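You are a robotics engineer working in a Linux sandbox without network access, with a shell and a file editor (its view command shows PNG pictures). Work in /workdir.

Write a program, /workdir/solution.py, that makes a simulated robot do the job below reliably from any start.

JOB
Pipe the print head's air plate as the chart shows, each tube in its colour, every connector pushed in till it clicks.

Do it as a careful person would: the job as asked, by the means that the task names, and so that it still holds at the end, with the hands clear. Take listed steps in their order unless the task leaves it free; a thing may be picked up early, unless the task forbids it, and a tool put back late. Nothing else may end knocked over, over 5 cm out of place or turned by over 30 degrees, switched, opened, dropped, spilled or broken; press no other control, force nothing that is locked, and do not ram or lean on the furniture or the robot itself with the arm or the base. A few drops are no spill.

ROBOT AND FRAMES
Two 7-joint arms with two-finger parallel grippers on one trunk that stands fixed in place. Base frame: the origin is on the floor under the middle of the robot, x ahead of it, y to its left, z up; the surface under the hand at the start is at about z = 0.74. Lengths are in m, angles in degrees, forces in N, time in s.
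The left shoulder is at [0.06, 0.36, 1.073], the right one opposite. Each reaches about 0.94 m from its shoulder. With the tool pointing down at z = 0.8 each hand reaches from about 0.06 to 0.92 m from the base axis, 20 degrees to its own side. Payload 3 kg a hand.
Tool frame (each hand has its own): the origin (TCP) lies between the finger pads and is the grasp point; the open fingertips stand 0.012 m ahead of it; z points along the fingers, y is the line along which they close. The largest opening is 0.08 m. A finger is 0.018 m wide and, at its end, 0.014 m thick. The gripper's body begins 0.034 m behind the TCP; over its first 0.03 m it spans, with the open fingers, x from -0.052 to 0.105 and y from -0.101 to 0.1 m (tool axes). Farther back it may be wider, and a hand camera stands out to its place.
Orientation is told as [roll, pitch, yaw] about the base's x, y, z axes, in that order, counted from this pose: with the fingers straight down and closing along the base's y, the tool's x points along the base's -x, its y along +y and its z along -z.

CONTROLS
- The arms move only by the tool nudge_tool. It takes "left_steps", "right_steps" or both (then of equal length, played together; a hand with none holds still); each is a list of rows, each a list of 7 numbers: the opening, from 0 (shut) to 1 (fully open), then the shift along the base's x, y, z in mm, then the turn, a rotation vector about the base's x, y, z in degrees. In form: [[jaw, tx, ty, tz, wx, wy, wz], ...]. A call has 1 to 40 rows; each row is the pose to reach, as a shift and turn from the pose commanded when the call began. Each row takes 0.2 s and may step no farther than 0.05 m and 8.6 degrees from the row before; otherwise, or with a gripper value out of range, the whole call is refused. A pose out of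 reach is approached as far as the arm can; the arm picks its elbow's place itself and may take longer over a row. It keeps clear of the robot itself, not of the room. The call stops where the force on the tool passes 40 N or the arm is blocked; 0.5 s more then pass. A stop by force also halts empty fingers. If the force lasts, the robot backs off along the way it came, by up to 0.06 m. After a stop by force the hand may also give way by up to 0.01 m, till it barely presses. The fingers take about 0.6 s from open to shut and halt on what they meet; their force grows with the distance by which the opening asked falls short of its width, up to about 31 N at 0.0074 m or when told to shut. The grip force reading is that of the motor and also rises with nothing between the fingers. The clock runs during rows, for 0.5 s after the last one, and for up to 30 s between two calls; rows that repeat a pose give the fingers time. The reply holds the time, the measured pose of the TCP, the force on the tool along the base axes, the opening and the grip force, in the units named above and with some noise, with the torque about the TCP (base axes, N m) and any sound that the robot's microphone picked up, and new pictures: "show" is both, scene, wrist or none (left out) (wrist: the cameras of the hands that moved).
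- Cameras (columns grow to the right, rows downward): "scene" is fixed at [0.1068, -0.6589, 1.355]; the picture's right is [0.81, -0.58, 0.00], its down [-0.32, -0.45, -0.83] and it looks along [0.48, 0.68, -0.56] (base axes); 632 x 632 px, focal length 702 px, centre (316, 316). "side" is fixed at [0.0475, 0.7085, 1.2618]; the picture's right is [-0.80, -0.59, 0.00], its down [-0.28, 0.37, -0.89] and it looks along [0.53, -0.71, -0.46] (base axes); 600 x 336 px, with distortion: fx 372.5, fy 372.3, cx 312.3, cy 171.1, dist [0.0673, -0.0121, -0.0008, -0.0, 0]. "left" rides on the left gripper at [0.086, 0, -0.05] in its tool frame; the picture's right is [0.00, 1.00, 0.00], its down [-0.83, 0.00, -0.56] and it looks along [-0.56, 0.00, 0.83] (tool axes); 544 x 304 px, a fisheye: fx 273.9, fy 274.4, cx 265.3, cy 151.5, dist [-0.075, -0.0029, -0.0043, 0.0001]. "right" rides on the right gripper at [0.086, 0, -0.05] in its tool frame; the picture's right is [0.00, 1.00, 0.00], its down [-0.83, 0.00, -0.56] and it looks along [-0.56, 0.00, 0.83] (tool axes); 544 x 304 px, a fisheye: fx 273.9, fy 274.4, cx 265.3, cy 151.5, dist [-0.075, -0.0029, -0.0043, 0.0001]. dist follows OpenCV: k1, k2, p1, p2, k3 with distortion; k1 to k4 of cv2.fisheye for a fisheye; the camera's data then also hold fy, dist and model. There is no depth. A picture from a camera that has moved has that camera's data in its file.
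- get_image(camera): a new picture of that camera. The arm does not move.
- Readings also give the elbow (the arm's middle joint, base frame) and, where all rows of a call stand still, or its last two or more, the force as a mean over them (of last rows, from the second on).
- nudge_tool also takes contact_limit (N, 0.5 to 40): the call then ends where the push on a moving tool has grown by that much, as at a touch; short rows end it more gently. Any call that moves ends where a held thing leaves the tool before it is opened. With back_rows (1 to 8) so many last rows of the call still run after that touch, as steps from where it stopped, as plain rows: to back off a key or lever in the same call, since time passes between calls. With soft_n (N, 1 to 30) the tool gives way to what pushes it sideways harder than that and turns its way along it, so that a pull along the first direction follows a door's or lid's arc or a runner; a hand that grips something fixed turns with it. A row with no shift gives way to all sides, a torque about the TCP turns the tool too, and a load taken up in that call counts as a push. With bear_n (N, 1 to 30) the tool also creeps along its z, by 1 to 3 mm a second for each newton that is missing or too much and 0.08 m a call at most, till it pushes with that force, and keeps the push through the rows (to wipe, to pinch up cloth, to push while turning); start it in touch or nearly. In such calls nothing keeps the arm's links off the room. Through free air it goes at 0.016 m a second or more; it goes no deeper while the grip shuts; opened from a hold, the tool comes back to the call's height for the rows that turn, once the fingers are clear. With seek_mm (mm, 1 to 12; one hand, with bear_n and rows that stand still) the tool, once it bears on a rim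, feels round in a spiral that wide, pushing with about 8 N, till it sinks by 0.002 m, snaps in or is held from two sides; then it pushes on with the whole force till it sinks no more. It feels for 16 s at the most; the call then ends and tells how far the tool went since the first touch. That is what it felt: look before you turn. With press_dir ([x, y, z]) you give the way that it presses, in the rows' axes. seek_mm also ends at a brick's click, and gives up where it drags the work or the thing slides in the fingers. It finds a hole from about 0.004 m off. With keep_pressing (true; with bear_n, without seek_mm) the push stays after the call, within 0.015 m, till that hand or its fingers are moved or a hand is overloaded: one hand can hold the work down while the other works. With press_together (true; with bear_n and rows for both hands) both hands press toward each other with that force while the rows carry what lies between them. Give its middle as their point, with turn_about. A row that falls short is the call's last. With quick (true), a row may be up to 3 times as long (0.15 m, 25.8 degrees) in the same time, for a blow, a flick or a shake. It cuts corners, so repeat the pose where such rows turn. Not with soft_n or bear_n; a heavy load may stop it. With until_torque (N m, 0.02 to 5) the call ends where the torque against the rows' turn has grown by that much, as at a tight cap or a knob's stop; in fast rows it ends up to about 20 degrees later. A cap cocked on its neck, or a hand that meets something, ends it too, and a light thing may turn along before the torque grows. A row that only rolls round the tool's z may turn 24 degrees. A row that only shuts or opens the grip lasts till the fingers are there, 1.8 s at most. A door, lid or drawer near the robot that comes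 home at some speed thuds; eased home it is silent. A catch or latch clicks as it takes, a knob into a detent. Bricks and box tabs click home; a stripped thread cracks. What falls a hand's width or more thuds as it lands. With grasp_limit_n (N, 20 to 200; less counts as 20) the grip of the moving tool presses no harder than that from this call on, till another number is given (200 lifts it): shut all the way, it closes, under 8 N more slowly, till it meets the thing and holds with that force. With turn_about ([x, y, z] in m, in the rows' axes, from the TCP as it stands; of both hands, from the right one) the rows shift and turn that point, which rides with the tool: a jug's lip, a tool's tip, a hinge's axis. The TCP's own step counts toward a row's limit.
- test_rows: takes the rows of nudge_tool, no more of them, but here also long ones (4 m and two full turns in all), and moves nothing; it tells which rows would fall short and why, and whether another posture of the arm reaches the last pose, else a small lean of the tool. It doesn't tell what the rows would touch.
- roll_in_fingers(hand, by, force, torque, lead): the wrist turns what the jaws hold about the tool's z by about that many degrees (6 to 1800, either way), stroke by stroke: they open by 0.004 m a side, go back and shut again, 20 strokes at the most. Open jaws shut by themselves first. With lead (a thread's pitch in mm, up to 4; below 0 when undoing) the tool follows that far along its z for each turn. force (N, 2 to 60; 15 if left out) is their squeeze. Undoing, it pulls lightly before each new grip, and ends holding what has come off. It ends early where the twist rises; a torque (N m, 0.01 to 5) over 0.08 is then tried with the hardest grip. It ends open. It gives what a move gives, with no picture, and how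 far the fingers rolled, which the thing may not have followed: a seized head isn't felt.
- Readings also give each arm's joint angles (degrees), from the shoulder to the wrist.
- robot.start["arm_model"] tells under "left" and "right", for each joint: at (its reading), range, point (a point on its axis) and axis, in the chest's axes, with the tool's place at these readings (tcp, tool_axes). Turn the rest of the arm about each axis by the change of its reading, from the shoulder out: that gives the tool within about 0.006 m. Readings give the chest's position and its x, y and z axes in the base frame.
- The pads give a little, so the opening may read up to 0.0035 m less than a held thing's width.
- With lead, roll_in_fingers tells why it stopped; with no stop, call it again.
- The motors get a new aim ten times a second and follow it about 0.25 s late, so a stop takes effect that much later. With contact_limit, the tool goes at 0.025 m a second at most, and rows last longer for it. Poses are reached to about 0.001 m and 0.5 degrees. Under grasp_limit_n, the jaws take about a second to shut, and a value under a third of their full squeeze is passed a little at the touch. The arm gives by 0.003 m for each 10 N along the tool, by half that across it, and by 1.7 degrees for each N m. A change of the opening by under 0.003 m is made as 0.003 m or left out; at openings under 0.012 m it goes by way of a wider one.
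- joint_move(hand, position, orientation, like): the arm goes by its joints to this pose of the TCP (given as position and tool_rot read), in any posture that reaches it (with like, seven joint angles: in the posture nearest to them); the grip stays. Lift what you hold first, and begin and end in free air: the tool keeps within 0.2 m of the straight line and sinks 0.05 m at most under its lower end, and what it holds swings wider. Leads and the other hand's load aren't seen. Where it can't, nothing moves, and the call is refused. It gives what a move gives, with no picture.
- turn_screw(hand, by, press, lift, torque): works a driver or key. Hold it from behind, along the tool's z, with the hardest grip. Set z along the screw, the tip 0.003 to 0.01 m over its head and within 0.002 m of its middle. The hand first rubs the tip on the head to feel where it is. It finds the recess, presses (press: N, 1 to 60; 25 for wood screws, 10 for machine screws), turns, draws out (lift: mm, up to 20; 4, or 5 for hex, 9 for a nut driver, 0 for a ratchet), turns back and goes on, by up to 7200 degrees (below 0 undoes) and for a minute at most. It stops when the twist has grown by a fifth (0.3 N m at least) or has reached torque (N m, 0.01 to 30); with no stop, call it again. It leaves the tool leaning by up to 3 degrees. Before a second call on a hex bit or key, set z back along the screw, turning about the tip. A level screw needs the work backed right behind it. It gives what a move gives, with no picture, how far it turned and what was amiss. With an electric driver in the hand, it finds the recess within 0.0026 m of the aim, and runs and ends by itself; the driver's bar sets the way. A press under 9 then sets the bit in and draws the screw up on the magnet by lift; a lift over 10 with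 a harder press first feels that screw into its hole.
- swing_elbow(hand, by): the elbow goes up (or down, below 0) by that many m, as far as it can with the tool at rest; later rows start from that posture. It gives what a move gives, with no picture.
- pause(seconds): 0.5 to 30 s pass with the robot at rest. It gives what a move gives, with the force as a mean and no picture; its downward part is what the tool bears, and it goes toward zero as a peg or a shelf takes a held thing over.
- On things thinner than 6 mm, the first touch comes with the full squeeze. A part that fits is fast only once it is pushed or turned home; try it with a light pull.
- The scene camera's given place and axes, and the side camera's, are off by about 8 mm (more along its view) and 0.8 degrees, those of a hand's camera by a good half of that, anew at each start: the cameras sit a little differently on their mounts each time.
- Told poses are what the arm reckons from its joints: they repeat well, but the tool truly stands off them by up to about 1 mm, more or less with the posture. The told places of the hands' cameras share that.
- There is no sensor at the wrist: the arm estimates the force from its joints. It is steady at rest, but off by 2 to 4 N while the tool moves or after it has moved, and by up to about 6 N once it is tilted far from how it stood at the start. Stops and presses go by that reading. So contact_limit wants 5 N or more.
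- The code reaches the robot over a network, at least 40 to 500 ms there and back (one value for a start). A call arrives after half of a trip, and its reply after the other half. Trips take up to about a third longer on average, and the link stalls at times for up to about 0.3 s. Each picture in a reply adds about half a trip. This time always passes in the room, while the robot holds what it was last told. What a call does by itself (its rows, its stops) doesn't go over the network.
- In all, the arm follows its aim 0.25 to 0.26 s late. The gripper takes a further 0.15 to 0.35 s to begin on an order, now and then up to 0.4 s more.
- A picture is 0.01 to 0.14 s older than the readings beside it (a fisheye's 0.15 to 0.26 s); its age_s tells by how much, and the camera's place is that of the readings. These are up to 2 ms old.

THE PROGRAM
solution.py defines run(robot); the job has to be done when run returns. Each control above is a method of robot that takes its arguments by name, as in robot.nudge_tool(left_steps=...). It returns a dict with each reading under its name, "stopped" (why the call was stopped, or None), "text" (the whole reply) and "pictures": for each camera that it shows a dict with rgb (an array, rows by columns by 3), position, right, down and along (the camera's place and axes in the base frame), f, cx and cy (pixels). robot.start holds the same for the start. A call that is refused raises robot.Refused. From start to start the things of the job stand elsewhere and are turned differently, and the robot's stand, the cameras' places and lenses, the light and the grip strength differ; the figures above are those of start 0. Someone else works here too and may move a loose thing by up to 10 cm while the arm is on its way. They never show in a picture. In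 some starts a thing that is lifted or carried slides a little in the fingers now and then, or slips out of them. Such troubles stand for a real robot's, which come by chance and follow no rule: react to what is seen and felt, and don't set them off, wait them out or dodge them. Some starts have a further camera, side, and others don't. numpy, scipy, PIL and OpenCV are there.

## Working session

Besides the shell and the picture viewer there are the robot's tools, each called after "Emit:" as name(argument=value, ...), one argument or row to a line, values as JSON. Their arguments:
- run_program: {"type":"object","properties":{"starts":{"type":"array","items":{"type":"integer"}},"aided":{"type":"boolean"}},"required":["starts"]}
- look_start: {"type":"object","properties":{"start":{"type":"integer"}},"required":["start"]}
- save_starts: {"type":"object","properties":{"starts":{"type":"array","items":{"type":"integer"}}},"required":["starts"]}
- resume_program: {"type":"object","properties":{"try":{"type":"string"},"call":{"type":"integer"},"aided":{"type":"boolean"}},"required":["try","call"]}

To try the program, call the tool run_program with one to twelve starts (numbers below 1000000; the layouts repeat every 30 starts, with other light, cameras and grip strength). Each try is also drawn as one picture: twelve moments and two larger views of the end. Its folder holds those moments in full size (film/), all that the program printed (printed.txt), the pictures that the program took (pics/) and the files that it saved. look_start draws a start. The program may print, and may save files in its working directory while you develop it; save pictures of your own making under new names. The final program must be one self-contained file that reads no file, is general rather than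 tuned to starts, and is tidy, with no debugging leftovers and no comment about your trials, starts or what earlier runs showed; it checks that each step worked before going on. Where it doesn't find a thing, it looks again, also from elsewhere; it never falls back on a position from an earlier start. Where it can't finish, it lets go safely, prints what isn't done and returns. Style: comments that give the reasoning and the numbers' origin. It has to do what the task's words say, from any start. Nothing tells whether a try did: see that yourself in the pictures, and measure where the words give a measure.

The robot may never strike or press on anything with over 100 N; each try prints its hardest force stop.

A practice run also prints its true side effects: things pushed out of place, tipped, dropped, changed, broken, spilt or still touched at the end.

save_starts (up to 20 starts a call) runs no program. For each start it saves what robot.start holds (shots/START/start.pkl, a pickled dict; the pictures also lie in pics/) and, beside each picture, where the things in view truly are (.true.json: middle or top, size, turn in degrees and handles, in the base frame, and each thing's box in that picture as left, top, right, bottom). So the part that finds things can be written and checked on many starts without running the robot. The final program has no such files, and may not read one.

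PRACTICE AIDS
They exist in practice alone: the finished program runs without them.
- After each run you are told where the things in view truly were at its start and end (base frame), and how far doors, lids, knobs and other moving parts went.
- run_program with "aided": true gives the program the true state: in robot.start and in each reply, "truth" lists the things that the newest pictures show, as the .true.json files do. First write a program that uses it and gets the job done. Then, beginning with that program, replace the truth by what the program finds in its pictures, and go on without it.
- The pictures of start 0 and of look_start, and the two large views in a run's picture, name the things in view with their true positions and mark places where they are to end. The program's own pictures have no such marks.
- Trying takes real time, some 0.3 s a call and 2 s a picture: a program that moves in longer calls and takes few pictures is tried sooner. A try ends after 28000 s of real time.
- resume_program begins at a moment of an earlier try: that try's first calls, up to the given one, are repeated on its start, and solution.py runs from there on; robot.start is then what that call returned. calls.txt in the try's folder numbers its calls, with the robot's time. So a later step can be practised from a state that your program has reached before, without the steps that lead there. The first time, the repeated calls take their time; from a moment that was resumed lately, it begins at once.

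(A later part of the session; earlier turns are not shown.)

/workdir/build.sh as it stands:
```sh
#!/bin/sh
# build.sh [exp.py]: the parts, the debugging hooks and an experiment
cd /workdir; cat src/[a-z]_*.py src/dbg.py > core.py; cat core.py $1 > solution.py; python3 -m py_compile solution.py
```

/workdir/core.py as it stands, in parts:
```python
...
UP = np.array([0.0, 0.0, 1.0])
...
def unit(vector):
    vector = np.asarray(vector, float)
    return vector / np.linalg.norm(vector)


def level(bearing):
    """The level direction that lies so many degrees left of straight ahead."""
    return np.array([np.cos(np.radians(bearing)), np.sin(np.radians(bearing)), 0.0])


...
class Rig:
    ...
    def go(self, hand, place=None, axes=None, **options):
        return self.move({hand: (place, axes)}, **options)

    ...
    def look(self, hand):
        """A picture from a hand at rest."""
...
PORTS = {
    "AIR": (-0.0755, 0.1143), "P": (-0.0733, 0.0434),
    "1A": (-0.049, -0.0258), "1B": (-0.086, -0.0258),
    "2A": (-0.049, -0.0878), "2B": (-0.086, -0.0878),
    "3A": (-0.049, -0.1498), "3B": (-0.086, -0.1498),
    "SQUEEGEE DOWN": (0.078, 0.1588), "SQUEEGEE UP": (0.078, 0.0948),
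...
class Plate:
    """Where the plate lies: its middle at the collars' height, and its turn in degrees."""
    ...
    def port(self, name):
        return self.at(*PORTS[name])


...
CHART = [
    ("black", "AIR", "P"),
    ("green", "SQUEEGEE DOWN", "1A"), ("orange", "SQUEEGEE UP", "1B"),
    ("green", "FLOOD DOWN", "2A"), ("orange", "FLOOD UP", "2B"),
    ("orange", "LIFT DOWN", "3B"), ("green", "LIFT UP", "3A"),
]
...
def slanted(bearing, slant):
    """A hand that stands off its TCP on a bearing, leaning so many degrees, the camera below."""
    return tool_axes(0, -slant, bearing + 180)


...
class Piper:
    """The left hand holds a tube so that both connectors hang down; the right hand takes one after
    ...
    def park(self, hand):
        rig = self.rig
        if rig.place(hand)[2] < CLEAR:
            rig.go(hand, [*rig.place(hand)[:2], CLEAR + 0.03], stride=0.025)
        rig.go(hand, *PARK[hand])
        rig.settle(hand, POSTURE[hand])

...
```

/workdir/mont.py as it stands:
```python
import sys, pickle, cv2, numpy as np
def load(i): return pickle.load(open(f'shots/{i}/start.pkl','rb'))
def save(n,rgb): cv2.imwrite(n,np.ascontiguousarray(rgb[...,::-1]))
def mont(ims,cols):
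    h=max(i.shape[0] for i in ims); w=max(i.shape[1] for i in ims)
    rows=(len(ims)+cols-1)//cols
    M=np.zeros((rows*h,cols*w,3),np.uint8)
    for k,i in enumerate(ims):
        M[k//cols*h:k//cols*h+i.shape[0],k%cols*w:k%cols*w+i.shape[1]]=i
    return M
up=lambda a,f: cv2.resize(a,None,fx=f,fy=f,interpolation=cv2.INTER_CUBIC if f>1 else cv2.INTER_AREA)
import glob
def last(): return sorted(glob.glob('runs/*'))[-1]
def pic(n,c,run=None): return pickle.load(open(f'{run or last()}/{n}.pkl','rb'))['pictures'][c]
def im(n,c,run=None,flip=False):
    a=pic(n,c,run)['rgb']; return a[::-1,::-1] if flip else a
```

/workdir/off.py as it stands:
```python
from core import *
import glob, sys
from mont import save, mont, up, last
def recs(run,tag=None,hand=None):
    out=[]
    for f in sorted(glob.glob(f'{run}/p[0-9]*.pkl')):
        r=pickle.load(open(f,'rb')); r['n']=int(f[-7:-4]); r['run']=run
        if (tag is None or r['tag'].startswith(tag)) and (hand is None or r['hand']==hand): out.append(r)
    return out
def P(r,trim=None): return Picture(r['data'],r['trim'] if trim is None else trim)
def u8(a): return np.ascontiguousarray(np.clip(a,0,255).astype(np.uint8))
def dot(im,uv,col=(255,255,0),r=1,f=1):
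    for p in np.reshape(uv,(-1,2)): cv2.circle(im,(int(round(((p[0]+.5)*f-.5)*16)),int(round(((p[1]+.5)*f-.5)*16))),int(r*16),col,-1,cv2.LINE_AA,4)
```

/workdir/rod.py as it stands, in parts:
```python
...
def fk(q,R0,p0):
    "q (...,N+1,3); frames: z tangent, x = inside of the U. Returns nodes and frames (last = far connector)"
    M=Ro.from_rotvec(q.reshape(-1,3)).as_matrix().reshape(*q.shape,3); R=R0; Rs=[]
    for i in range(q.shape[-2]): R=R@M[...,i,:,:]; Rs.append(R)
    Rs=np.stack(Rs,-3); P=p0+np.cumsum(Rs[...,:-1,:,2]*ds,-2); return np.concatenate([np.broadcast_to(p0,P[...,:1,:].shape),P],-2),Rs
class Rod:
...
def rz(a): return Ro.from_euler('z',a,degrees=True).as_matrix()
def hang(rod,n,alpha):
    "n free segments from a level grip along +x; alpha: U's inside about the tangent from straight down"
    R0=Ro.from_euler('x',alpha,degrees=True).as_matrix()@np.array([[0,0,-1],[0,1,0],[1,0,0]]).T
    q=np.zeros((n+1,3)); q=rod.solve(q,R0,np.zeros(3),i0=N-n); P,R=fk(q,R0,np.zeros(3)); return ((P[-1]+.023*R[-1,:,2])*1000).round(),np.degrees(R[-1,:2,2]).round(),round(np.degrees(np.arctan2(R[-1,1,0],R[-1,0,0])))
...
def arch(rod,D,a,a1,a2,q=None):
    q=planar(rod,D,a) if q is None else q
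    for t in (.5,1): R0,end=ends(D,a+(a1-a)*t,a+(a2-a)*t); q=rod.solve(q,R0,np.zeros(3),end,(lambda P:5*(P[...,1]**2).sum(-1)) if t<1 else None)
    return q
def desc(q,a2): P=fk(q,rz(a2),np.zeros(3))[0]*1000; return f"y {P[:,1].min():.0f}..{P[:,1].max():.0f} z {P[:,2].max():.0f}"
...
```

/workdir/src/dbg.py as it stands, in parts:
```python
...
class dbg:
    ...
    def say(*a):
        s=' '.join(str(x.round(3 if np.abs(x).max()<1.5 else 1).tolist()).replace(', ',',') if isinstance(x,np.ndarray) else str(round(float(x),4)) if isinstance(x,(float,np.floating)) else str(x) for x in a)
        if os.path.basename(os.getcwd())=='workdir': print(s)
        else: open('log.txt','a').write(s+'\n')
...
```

View /workdir/v/a.png

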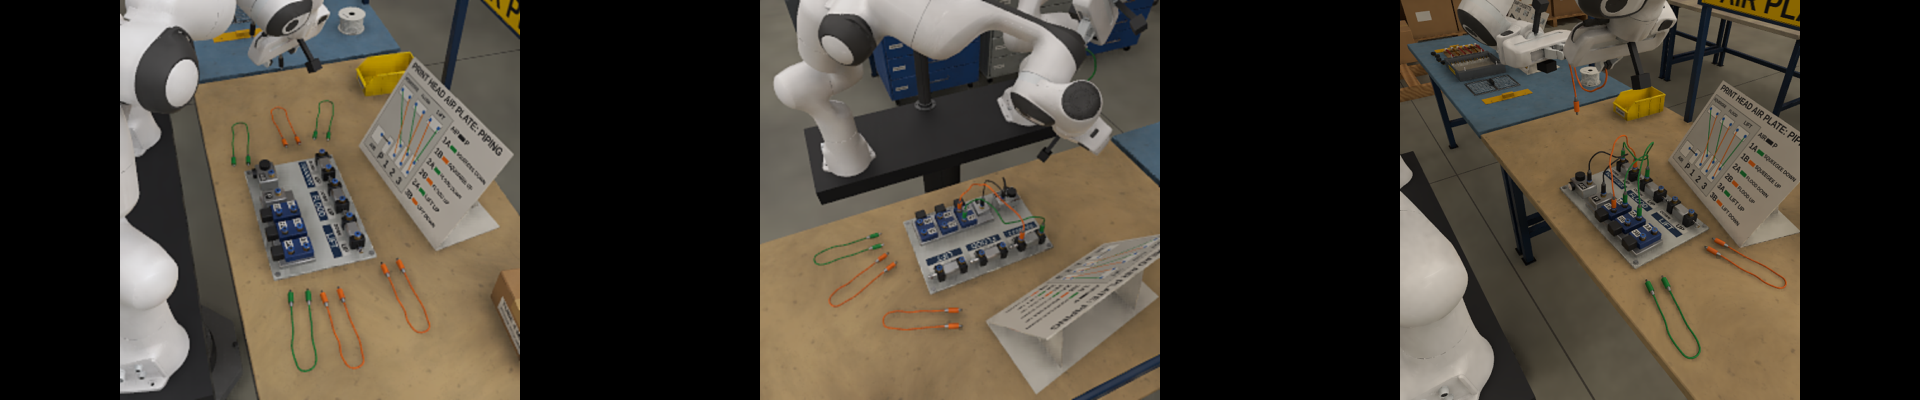

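```bash
cd /workdir && python3 - <<'E'
from off import *
for run,ns in (('023_start2',(91,167,242)),('023_start7',(92,165,239,315))):
    m=pickle.load(open(f'runs/{run}/cal.pkl','rb'))[0]
    for n in ns:
        r=pickle.load(open(f'runs/{run}/p{n:03d}.pkl','rb'))
        for t in r['truth']:
            if 'air tube' in t['name'] and t['top_z']>.8:
                C=np.array(t['corners'])-m*[1,1,0]; b=[]
                for col,f,s in CHART[:4]:
                    if col in t['name']:
                        a,c=np.array(PORTS[f]),np.array(PORTS[s]); u=unit(a-c); b.append((np.linalg.norm((a+c)/2-C.mean(0)[:2]),s,(C[:,:2]-c)@[-u[1],u[0]],(C[:,:2]-c)@u))
                _,s,y,x=min(b,key=lambda v:v[0]); print(run,n,s,'y',(np.sort(y)*1000).round(),'z',round((t['top_z']-.832)*1000))
E
cat > t31.py <<'E'
from rod import *
for B,lam,gj,f in ((4e-4,1.3e-3,.75,1),(4e-4,1.3e-3,.3,1),(4e-4,1.6e-3,.3,1),(4e-4,1.6e-3,.1,1),(4e-4,1.6e-3,.75,1),(12e-4,1.6e-3,.3,1),(4e-4,2e-3,.3,.7),(2e-4,2e-3,.3,1)):
    r=Rod(B,B/lam,gj,f); print(B,lam,gj,f,'long',*hang(r,15,-132),'|',*hang(r,15,48),'short',*hang(r,6,132))
E
python3 t31.py
```

```text
023_start2 91 P y [-67. -64.  -3.  -0.] z 123
023_start2 167 P y [-73. -72.   0.   1.] z 114
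023_start2 167 1A y [-2. -2.  0.  0.] z 97
023_start2 242 P y [-82. -81.   0.   1.] z 102
023_start2 242 1B y [0. 1. 1. 1.] z 117
023_start2 242 1A y [0. 0. 2. 2.] z 74
023_start7 92 P y [-63. -60.  -1.  -0.] z 126
023_start7 165 P y [-72. -71.   0.   1.] z 112
023_start7 165 1A y [-1. -1.  0.  0.] z 98
023_start7 239 P y [-78. -77.   0.   2.] z 97
023_start7 239 1B y [1. 2. 6. 6.] z 119
023_start7 239 1A y [0. 0. 2. 2.] z 75
023_start7 315 P y [-94. -87.  -0.   1.] z 62
023_start7 315 2A y [1. 1. 2. 4.] z 128
023_start7 315 1B y [1. 2. 4. 6.] z 119
023_start7 315 1A y [-0. -0.  1.  2.] z 63
0.0004 0.0013 0.75 1 long [  23.  -19. -223.] [-1. -0.] -174 | [  16.    7. -223.] [-1.  0.] -178 short [  40.    0. -100.] [6. 0.] 48
0.0004 0.0013 0.3 1 long [  20.   -7. -221.] [-1.  0.] 119 | [  16.    2. -223.] [-1. -0.] -140 short [  40.    0. -100.] [6. 0.] 48
0.0004 0.0016 0.3 1 long [  19.   -8. -219.] [-1.  1.] 116 | [  16.    1. -221.] [-1. -0.] -138 short [ 45.  -0. -98.] [ 9. -0.] 48
0.0004 0.0016 0.1 1 long [  26.   -1. -223.] [0. 1.] 29 | [  24.   -2. -224.] [ 0. -1.] -19 short [ 45.  -0. -98.] [ 9. -0.] 48
0.0004 0.0016 0.75 1 long [  21.  -22. -219.] [-1. -0.] 175 | [  15.    8. -221.] [-1.  0.] -175 short [ 45.  -0. -98.] [ 9. -0.] 48
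0.0012 0.0016 0.3 1 long [  22.  -11. -211.] [-1.  1.] 111 | [  18.    3. -214.] [-1. -1.] -135 short [ 47.  -0. -97.] [10. -0.] 48
0.0004 0.002 0.3 0.7 long [  24.  -13. -225.] [-1. -0.] 171 | [  21.    5. -226.] [-1.  0.] -175 short [ 50.  -0. -96.] [11. -0.] 49
0.0002 0.002 0.3 1 long [  16.   -5. -224.] [-1.  1.] 123 | [  13.    0. -226.] [-1. -0.] -142 short [ 46.  -0. -98.] [10. -0.] 48
```

```bash
cd /workdir && cat > t32.py <<'E'
from rod import *
for B in (1.5e-4,4e-4):
  r=Rod(B,B/1.5e-3,.75,1); print('B',B)
  for name,D,a1,a2 in (('P',.071,72,-184),('1A',.224,90,-147),('1B',.203,71,-168),('2A',.178,80,-137)):
    print('  ',name,[desc(arch(r,D,(a1+d+a2)/2,a1+d,a2),a2) for d in (-60,0,60)])
  for a2 in (-150,-90,-45,0,45,90,135):
    row=[]
    for a1 in (-90,-45,0,45,90,135):
        P=fk(arch(r,.19,(a1+a2)/2,a1,a2),rz(a2),np.zeros(3))[0]*1000; row.append(f"{P[:,1].min():4.0f},{P[:,1].max():3.0f},{P[:,2].max():3.0f}")
    print(f'{a2:5d}',' | '.join(row))
E
time python3 t32.py
```

```text
B 0.00015
   P ['y -123..0 z 22', 'y -123..0 z 22', 'y -111..0 z 19']
   1A ['y -0..86 z 19', 'y -0..88 z 19', 'y -51..0 z 16']
   1B ['y -0..97 z 20', 'y -0..89 z 22', 'y -100..0 z 20']
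   2A ['y -0..108 z 19', 'y -54..0 z 50', 'y -108..0 z 22']
 -150   -0,101, 19 |   -0,102, 19 |    0,104, 19 |    0,103, 21 | -107,  0, 20 | -106,  0, 21
  -90   -0,105, 18 |   -0,104, 18 |   -0,105, 18 |    0,105, 18 | -106,  0, 18 | -105,  0, 20
  -45    0,105, 18 |    0,107, 17 |   -0,107, 17 |   -0,104, 20 | -105,  0, 18 | -105,  0, 19
    0    0,105, 18 |    0,106, 17 |   -0,108, 17 | -107,  0, 17 | -106,  0, 17 | -104,  0, 19
   45    0,106, 17 |   -0,107, 17 | -107,  0, 17 | -106,  0, 17 | -105,  0, 18 | -100,  0, 21
   90   -0,105, 20 | -105,  0, 18 | -105,  0, 18 | -105,  0, 18 | -105,  0, 18 | -104,  0, 18
  135    0,106, 19 | -105,  0, 20 | -104,  0, 19 | -103,  0, 19 | -103,  0, 19 | -103,  0, 18
B 0.0004
   P ['y -125..0 z 36', 'y -127..0 z 33', 'y -130..0 z 30']
   1A ['y -0..84 z 32', 'y -0..85 z 37', 'y -82..0 z 52']
   1B ['y 0..89 z 33', 'y -0..92 z 35', 'y -0..90 z 40']
   2A ['y -0..105 z 34', 'y -0..104 z 38', 'y -101..0 z 47']
 -150    0, 91, 27 |   -0, 96, 30 |   -0, 98, 32 |   -0, 99, 35 |   -0, 99, 38 |  -98,  0, 52
  -90   -0, 99, 27 |   -0,102, 31 |   -0,104, 33 |    0,105, 37 |  -24, 12,120 | -100,  0, 39
  -45   -0,102, 30 |    0,106, 30 |    0,108, 36 |   -9, 10,126 | -105,  0, 38 | -100,  0, 35
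    0    0,104, 33 |    0,108, 34 |   -0,  1,127 | -109,  0, 34 | -105,  0, 33 | -100,  0, 33
   45    0,105, 37 |   -5, 16,125 | -108,  0, 34 | -107,  0, 31 | -103,  0, 30 |  -98,  0, 30
   90    0,104, 43 | -105,  0, 38 | -105,  0, 33 | -103,  0, 30 | -100,  0, 28 |  -93,  0, 27
  135 -101,  0, 39 | -101,  0, 35 | -101,  0, 32 |  -98,  0, 30 |  -94,  0, 27 |  -90,  0, 26
real	0m31.567s
user	1m2.353s
sys	0m0.066s
```

```bash
cd /workdir && cat >> src/dbg.py <<'E'

    def leans(piper,t=''):
        r=piper.rig.robot.get_image(camera='scene'); dbg.n+=1; cv2.imwrite(f's{dbg.n:03d}_lean.png',r['pictures']['scene']['rgb'][...,::-1]); o=[]
        for x in r.get('truth') or []:
            if 'air tube' in x['name'] and .8<x['top_z'] :
                b=[]
                for col,f,s in CHART:
                    if col in x['name']:
                        a,c=piper.plate.port(f),piper.plate.port(s); u=unit(a-c); d=np.array(x['centre'])-(a+c)/2; b.append((np.linalg.norm(d[:2])+(0 if s in piper.seated else 1),s,d@np.cross(UP,u)))
                _,s,y=min(b); o.append(f"{s}:{y*1000:.0f}/{(x['top_z']-.832)*1000:.0f}")
        dbg.say('  LEAN',dbg.n,t,*sorted(o))
    def restore(robot,run,seated=(),jaw=(1,1)):
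        p=Piper(robot); m,yaw,p.rig.trim=pickle.load(open(f'/workdir/runs/{run}/cal.pkl','rb')); p.plate=Plate(m,yaw); p.seated={s:p.plate.port(s) for s in seated}; p.rig.jaw=dict(zip(('left','right'),jaw))
        pickle.dump((m,yaw,p.rig.trim),open('cal.pkl','wb')); return p
E
cat > exp.py <<'E'
def run(robot):
    p=dbg.restore(robot,'023_start2',('P','1A'),(.25,.275)); rig=p.rig
    far,near=p.plate.port('SQUEEGEE DOWN'),p.plate.port('1A'); b=-60; mid=(far+near)/2+UP*.075; axes=slanted(b,0); d=level(b)
    dbg.leans(p,'before')
    for past,low,wait in ((.04,0,10),(.08,.045,1),(.08,.045,10)):
        rig.go('right',mid+d*.11+UP*.02,axes,stride=.025)
        rig.go('right',mid-d*past,stride=.015)
        rig.go('right',mid-d*past-UP*low,stride=.005,contact_limit=10)
        rig.wait(wait); dbg.leans(p,'pressed')
        rig.go('right',mid-d*past,stride=.015)
        rig.go('right',mid+d*.11+UP*.02,stride=.025); rig.wait(2); dbg.leans(p,f'after {past} {low} {wait}')
    p.park('right')
    for k in range(2): rig.wait(30); dbg.leans(p,'later')
    dbg.tag='done'; rig.look('right')
E
./build.sh exp.py; sed -n 157,161p runs/023_start2/calls.txt
```

```text
157 293.5 s nudge_tool
158 295.3 s nudge_tool
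159 296.9 s nudge_tool
160 297.1 s get_image
161 300.1 s nudge_tool
```

Emit:
resume_program(
  try="023_start2",
  call=158,
  aided=true,
)

```text
start 2: the program ran to its end; ended at 426 s after 36 calls; force stops 0; side effects: none; picture: runs/024_start2/film.png
truly, at the start (base frame, m): black air tube middle [0.371, 0.271, 0.743]; black tube connector middle [0.331, 0.174, 0.746], turned 8.0 degrees; black tube connector middle [0.37, 0.166, 0.746], turned 158.0 degrees; green air tube middle [0.663, 0.336, 0.745]; green tube connector middle [0.624, 0.243, 0.746], turned -29.0 degrees; green tube connector middle [0.663, 0.234, 0.747], turned -38.0 degrees; orange air tube middle [0.557, 0.268, 0.743]; orange tube connector middle [0.526, 0.168, 0.746], turned 16.0 degrees; orange tube connector middle [0.566, 0.165, 0.746], turned 12.0 degrees; green air tube middle [0.423, -0.457, 0.743]; green tube connector middle [0.407, -0.354, 0.746], turned 26.0 degrees; green tube connector middle [0.447, -0.355, 0.746], turned 166.0 degrees; orange air tube middle [0.544, -0.439, 0.743]; orange tube connector middle [0.488, -0.35, 0.746], turned 124.0 degrees; orange tube connector middle [0.526, -0.336, 0.746], turned 39.0 degrees; green air tube middle [0.452, 0.302, 0.743]
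truly, at the end (base frame, m): black air tube middle [0.482, 0.04, 0.876]; black tube connector middle [0.456, -0.024, 0.81], turned -54.0 degrees; black tube connector middle [0.453, 0.046, 0.81], turned -64.0 degrees; green air tube middle [0.663, 0.336, 0.745]; green tube connector middle [0.624, 0.243, 0.746], turned -29.0 degrees; green tube connector middle [0.663, 0.234, 0.747], turned -38.0 degrees; orange air tube middle [0.557, 0.268, 0.743]; orange tube connector middle [0.526, 0.168, 0.746], turned 16.0 degrees; orange tube connector middle [0.566, 0.165, 0.746], turned 12.0 degrees; green air tube middle [0.423, -0.457, 0.743]; green tube connector middle [0.407, -0.354, 0.746], turned 26.0 degrees; green tube connector middle [0.447, -0.355, 0.746], turned 166.0 degrees; orange air tube middle [0.544, -0.439, 0.743]; orange tube connector middle [0.488, -0.35, 0.746], turned 124.0 degrees; orange tube connector middle [0.526, -0.336, 0.746], turned 39.0 degrees; green air tube middle [0.515, 0.019, 0.883]
```

```bash
cd /workdir && cat runs/024_start2/log.txt | cut -c1-150; ls runs/024_start2 | tr '\n' ' '
```

```text
  LEAN 1 before 1A:-18/93 P:-24/111
  LEAN 6 pressed 1A:31/79 P:-8/115
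  LEAN 10 after 0.04 0 10 1A:-10/100 P:-23/116
  LEAN 15 pressed 1A:53/27 P:-0/45
  LEAN 19 after 0.08 0.045 1 1A:27/103 P:-27/91
  LEAN 24 pressed 1A:53/28 P:-15/40
  LEAN 28 after 0.08 0.045 10 1A:36/95 P:-28/73
  LEAN 33 later 1A:36/95 P:-28/73
  LEAN 35 later 1A:36/95 P:-28/73
cal.pkl calls.txt film film.png log.txt p036.pkl pics printed.txt s001_lean.png s006_lean.png s010_lean.png s015_lean.png s019_lean.png s024_lean.png s028_lean.png s033_lean.png s035_lean.png solution.py 
```

```bash
cd /workdir && ls && cat build.sh && wc -l src/*.py && cat src/a_geom.py src/b_rig.py
```

```text
__pycache__
build.sh
cal0.pkl
core.py
d1.py
d2.py
dry.py
e1.py
e2.py
e3.py
exp.py
exp_base.py
kin.py
lg.sh
lib0.py
lib1.py
mont.py
off.py
pics
plates.pkl
rod.py
runs
shots
solution.py
src
start0
t1.py
t10.py
t11.py
t12.py
t13.py
t14.py
t15.py
t16.py
t17.py
t18.py
t19.py
t2.py
t20.py
t21.py
t22.py
t23.py
t24.py
t25.py
t26.py
t27.py
t28.py
t29.py
t3.py
t30.py
t31.py
t32.py
t4.py
t5.py
t6.py
t7.py
t8.py
t9.py
v
v1.py
v2.py
v3.py
v4.py
#!/bin/sh
# build.sh [exp.py]: the parts, the debugging hooks and an experiment
cd /workdir; cat src/[a-z]_*.py src/dbg.py > core.py; cat core.py $1 > solution.py; python3 -m py_compile solution.py
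  103 src/a_geom.py
   82 src/b_rig.py
  129 src/c_plate.py
  146 src/d_table.py
   50 src/dbg.py
  146 src/e_fit.py
  408 src/f_steps.py
 1064 total
import cv2
import numpy as np
from scipy import ndimage
from scipy.optimize import least_squares
from scipy.spatial.transform import Rotation

UP = np.array([0.0, 0.0, 1.0])


# ---------------------------------------------------------------- geometry

def unit(vector):
    vector = np.asarray(vector, float)
    return vector / np.linalg.norm(vector)


def level(bearing):
    """The level direction that lies so many degrees left of straight ahead."""
    return np.array([np.cos(np.radians(bearing)), np.sin(np.radians(bearing)), 0.0])


def bearing_of(vector):
    return np.degrees(np.arctan2(vector[1], vector[0]))


def angle_between(a, b):
    return np.degrees(np.arccos(np.clip(unit(a) @ unit(b), -1, 1)))


def turn(vector):
    """The matrix of a rotation vector in degrees."""
    return Rotation.from_rotvec(vector, degrees=True).as_matrix()


def turn_from(a, b):
    """The least rotation that takes the direction a to b."""
    axis = np.cross(unit(a), unit(b))
    return turn(axis / max(np.linalg.norm(axis), 1e-9) * angle_between(a, b))


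def tool_axes(roll, pitch, yaw):
    """The tool's x, y and z as columns, from an orientation as the robot tells it."""
    return Rotation.from_euler("xyz", [roll, pitch, yaw], degrees=True).as_matrix() @ np.diag([-1.0, 1.0, -1.0])


# ---------------------------------------------------------------- cameras

LENS = np.array([0.086, 0.0, -0.051])       # a hand camera's place in its tool frame
SIGHT = unit([-0.56, 0.0, 0.83])            # and the way it looks


class Picture:
    """A hand camera's picture. trim corrects the camera's told data: a shift (m) and a turn
    (rad) in the camera's own axes."""

    def __init__(self, data, trim):
        self.data = data
        self.rgb = data["rgb"].astype(np.float32)
        self.set_trim(trim)

    def set_trim(self, trim):
        data = self.data
        told = Rotation.from_matrix(np.array([data["right"], data["down"], data["along"]]).T)
        self.eye = np.array(data["position"]) + told.apply(trim[:3])
        self.axes = (told * Rotation.from_rotvec(trim[3:6])).as_matrix()
        self.focal = np.array([data["f"], data["fy"]])
        self.centre = np.array([data["cx"], data["cy"]])

    def bend(self, angle):
        """The fisheye's image radius, over the angle off its axis."""
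        return np.polyval([*self.data["dist"][::-1], 1.0], angle * angle)

    def project(self, points):
        local = (np.asarray(points) - self.eye) @ self.axes
        radius = np.hypot(local[..., 0], local[..., 1]) + 1e-12
        angle = np.minimum(np.arctan2(radius, local[..., 2]), 1.45)
        return self.centre + self.focal * local[..., :2] * (angle * self.bend(angle) / radius)[..., None]

    def shows(self, points, margin=3):
        """Whether points lie in the picture; its corners, past 62 degrees, are black."""
        rows, columns = self.rgb.shape[:2]
        pixel = self.project(points)
        sight = np.asarray(points) - self.eye
        ahead = sight @ self.axes[:, 2] > 0.47 * np.linalg.norm(sight, axis=-1)
        return ahead & np.all((pixel > margin) & (pixel < [columns - 1 - margin, rows - 1 - margin]), axis=-1)

    def sample(self, points, image=None):
        """The image (by default the colours) at a two-dimensional array of points."""
        pixel = self.project(points).astype(np.float32)
        return cv2.remap(self.rgb if image is None else image, pixel[..., 0], pixel[..., 1],
                         cv2.INTER_LINEAR, borderMode=cv2.BORDER_REPLICATE)


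def level_grid(middle, half, step):
    """Points of a level plane round middle; rows run along x and columns along y."""
    x, y = (np.arange(-round(h / step), round(h / step) + 1) * step for h in np.broadcast_to(half, 2))
    return np.stack(np.broadcast_arrays(x[:, None], y[None, :], 0.0), axis=-1) + middle


def view_of(target, distance, axes):
    """The TCP at which a hand so turned has the target in the middle of its picture."""
    return np.asarray(target) - axes @ (LENS + SIGHT * distance)


# ---------------------------------------------------------------- arms

class Trouble(Exception):
    """A step did not work."""


class Rig:
    """The two arms, with the newest readings and the trim of their cameras."""

    def __init__(self, robot):
        self.robot = robot
        self.reply = robot.start
        self.jaw = {hand: 1.0 for hand in ("left", "right")}
        self.trim = {hand: np.zeros(6) for hand in ("left", "right")}
        self.heard = ""

    def take(self, reply):
        self.reply = reply
        self.heard += " ".join(line for line in reply["text"].splitlines() if line.startswith("heard"))
        dbg.reply(self)  #DBG

    def place(self, hand):
        return np.array(self.reply[hand + "_position"])

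    def axes(self, hand):
        return tool_axes(*self.reply[hand + "_tool_rot"])

    def opening(self, hand):
        return self.reply[hand + "_opening"]

    def move(self, goals, hold=0, stride=0.035, swing=8.0, **options):
        """Takes each hand of goals to its (place, axes) on a straight line, both together; None
        keeps either as it is. Rows are reckoned from the measured pose, so errors don't add up.
        stride (m) and swing (degrees) are a row's longest step. options go to nudge_tool and
        ask for a stop, so the move tells whether none came; without them a stop is trouble."""
        paths, count = {}, 1
        for hand, (place, axes) in goals.items():
            shift = np.zeros(3) if place is None else np.asarray(place) - self.place(hand)
            spin = np.zeros(3) if axes is None else Rotation.from_matrix(
                axes @ self.axes(hand).T).as_rotvec(degrees=True)
            count = max(count, int(np.ceil(max(np.linalg.norm(shift) / stride, np.linalg.norm(spin) / swing))))
            paths[hand] = np.r_[shift * 1000, spin]
        shares, done = [*np.arange(1, count + 1) / count] + [1.0] * hold, 0.0
        while shares:
            part, shares = shares[:40], shares[40:]
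            steps = {hand + "_steps": [[self.jaw[hand], *(path * (share - done)).tolist()] for share in part]
                     for hand, path in paths.items()}
            self.take(self.robot.nudge_tool(**steps, **options))
            if self.reply["stopped"]:
                if not options:
                    raise Trouble("a move was stopped: " + self.reply["stopped"])
                return False
            done = part[-1]
        dbg.goal(self, goals)  #DBG
        return True

    def go(self, hand, place=None, axes=None, **options):
        return self.move({hand: (place, axes)}, **options)

    def settle(self, hand, posture):
        """Brings the elbow back to a known posture, from which it wanders off move by move."""
        if np.abs(np.subtract(self.reply[hand + "_joint angles"], posture)).max() > 8:
            self.take(self.robot.joint_move(hand=hand, position=self.reply[hand + "_position"],
                                            orientation=self.reply[hand + "_tool_rot"], like=posture))

    def set_jaw(self, hand, opening):
        """Opens or shuts the fingers to a width in m; a lone row lasts till they are there."""
        self.jaw[hand] = opening / 0.08
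        self.go(hand, hold=3)

    def wait(self, seconds):
        self.take(self.robot.pause(seconds=seconds))

    def look(self, hand):
        """A picture from a hand at rest."""
        reply = self.robot.get_image(camera=hand)
        # The camera's told place and the TCP's reading disagree by a millimetre; moves go by the reading.
        data = reply["pictures"][hand] | {"position": self.place(hand) + self.axes(hand) @ LENS}
        dbg.picture(self, hand, reply, data)  #DBG
        return Picture(data, self.trim[hand])
```

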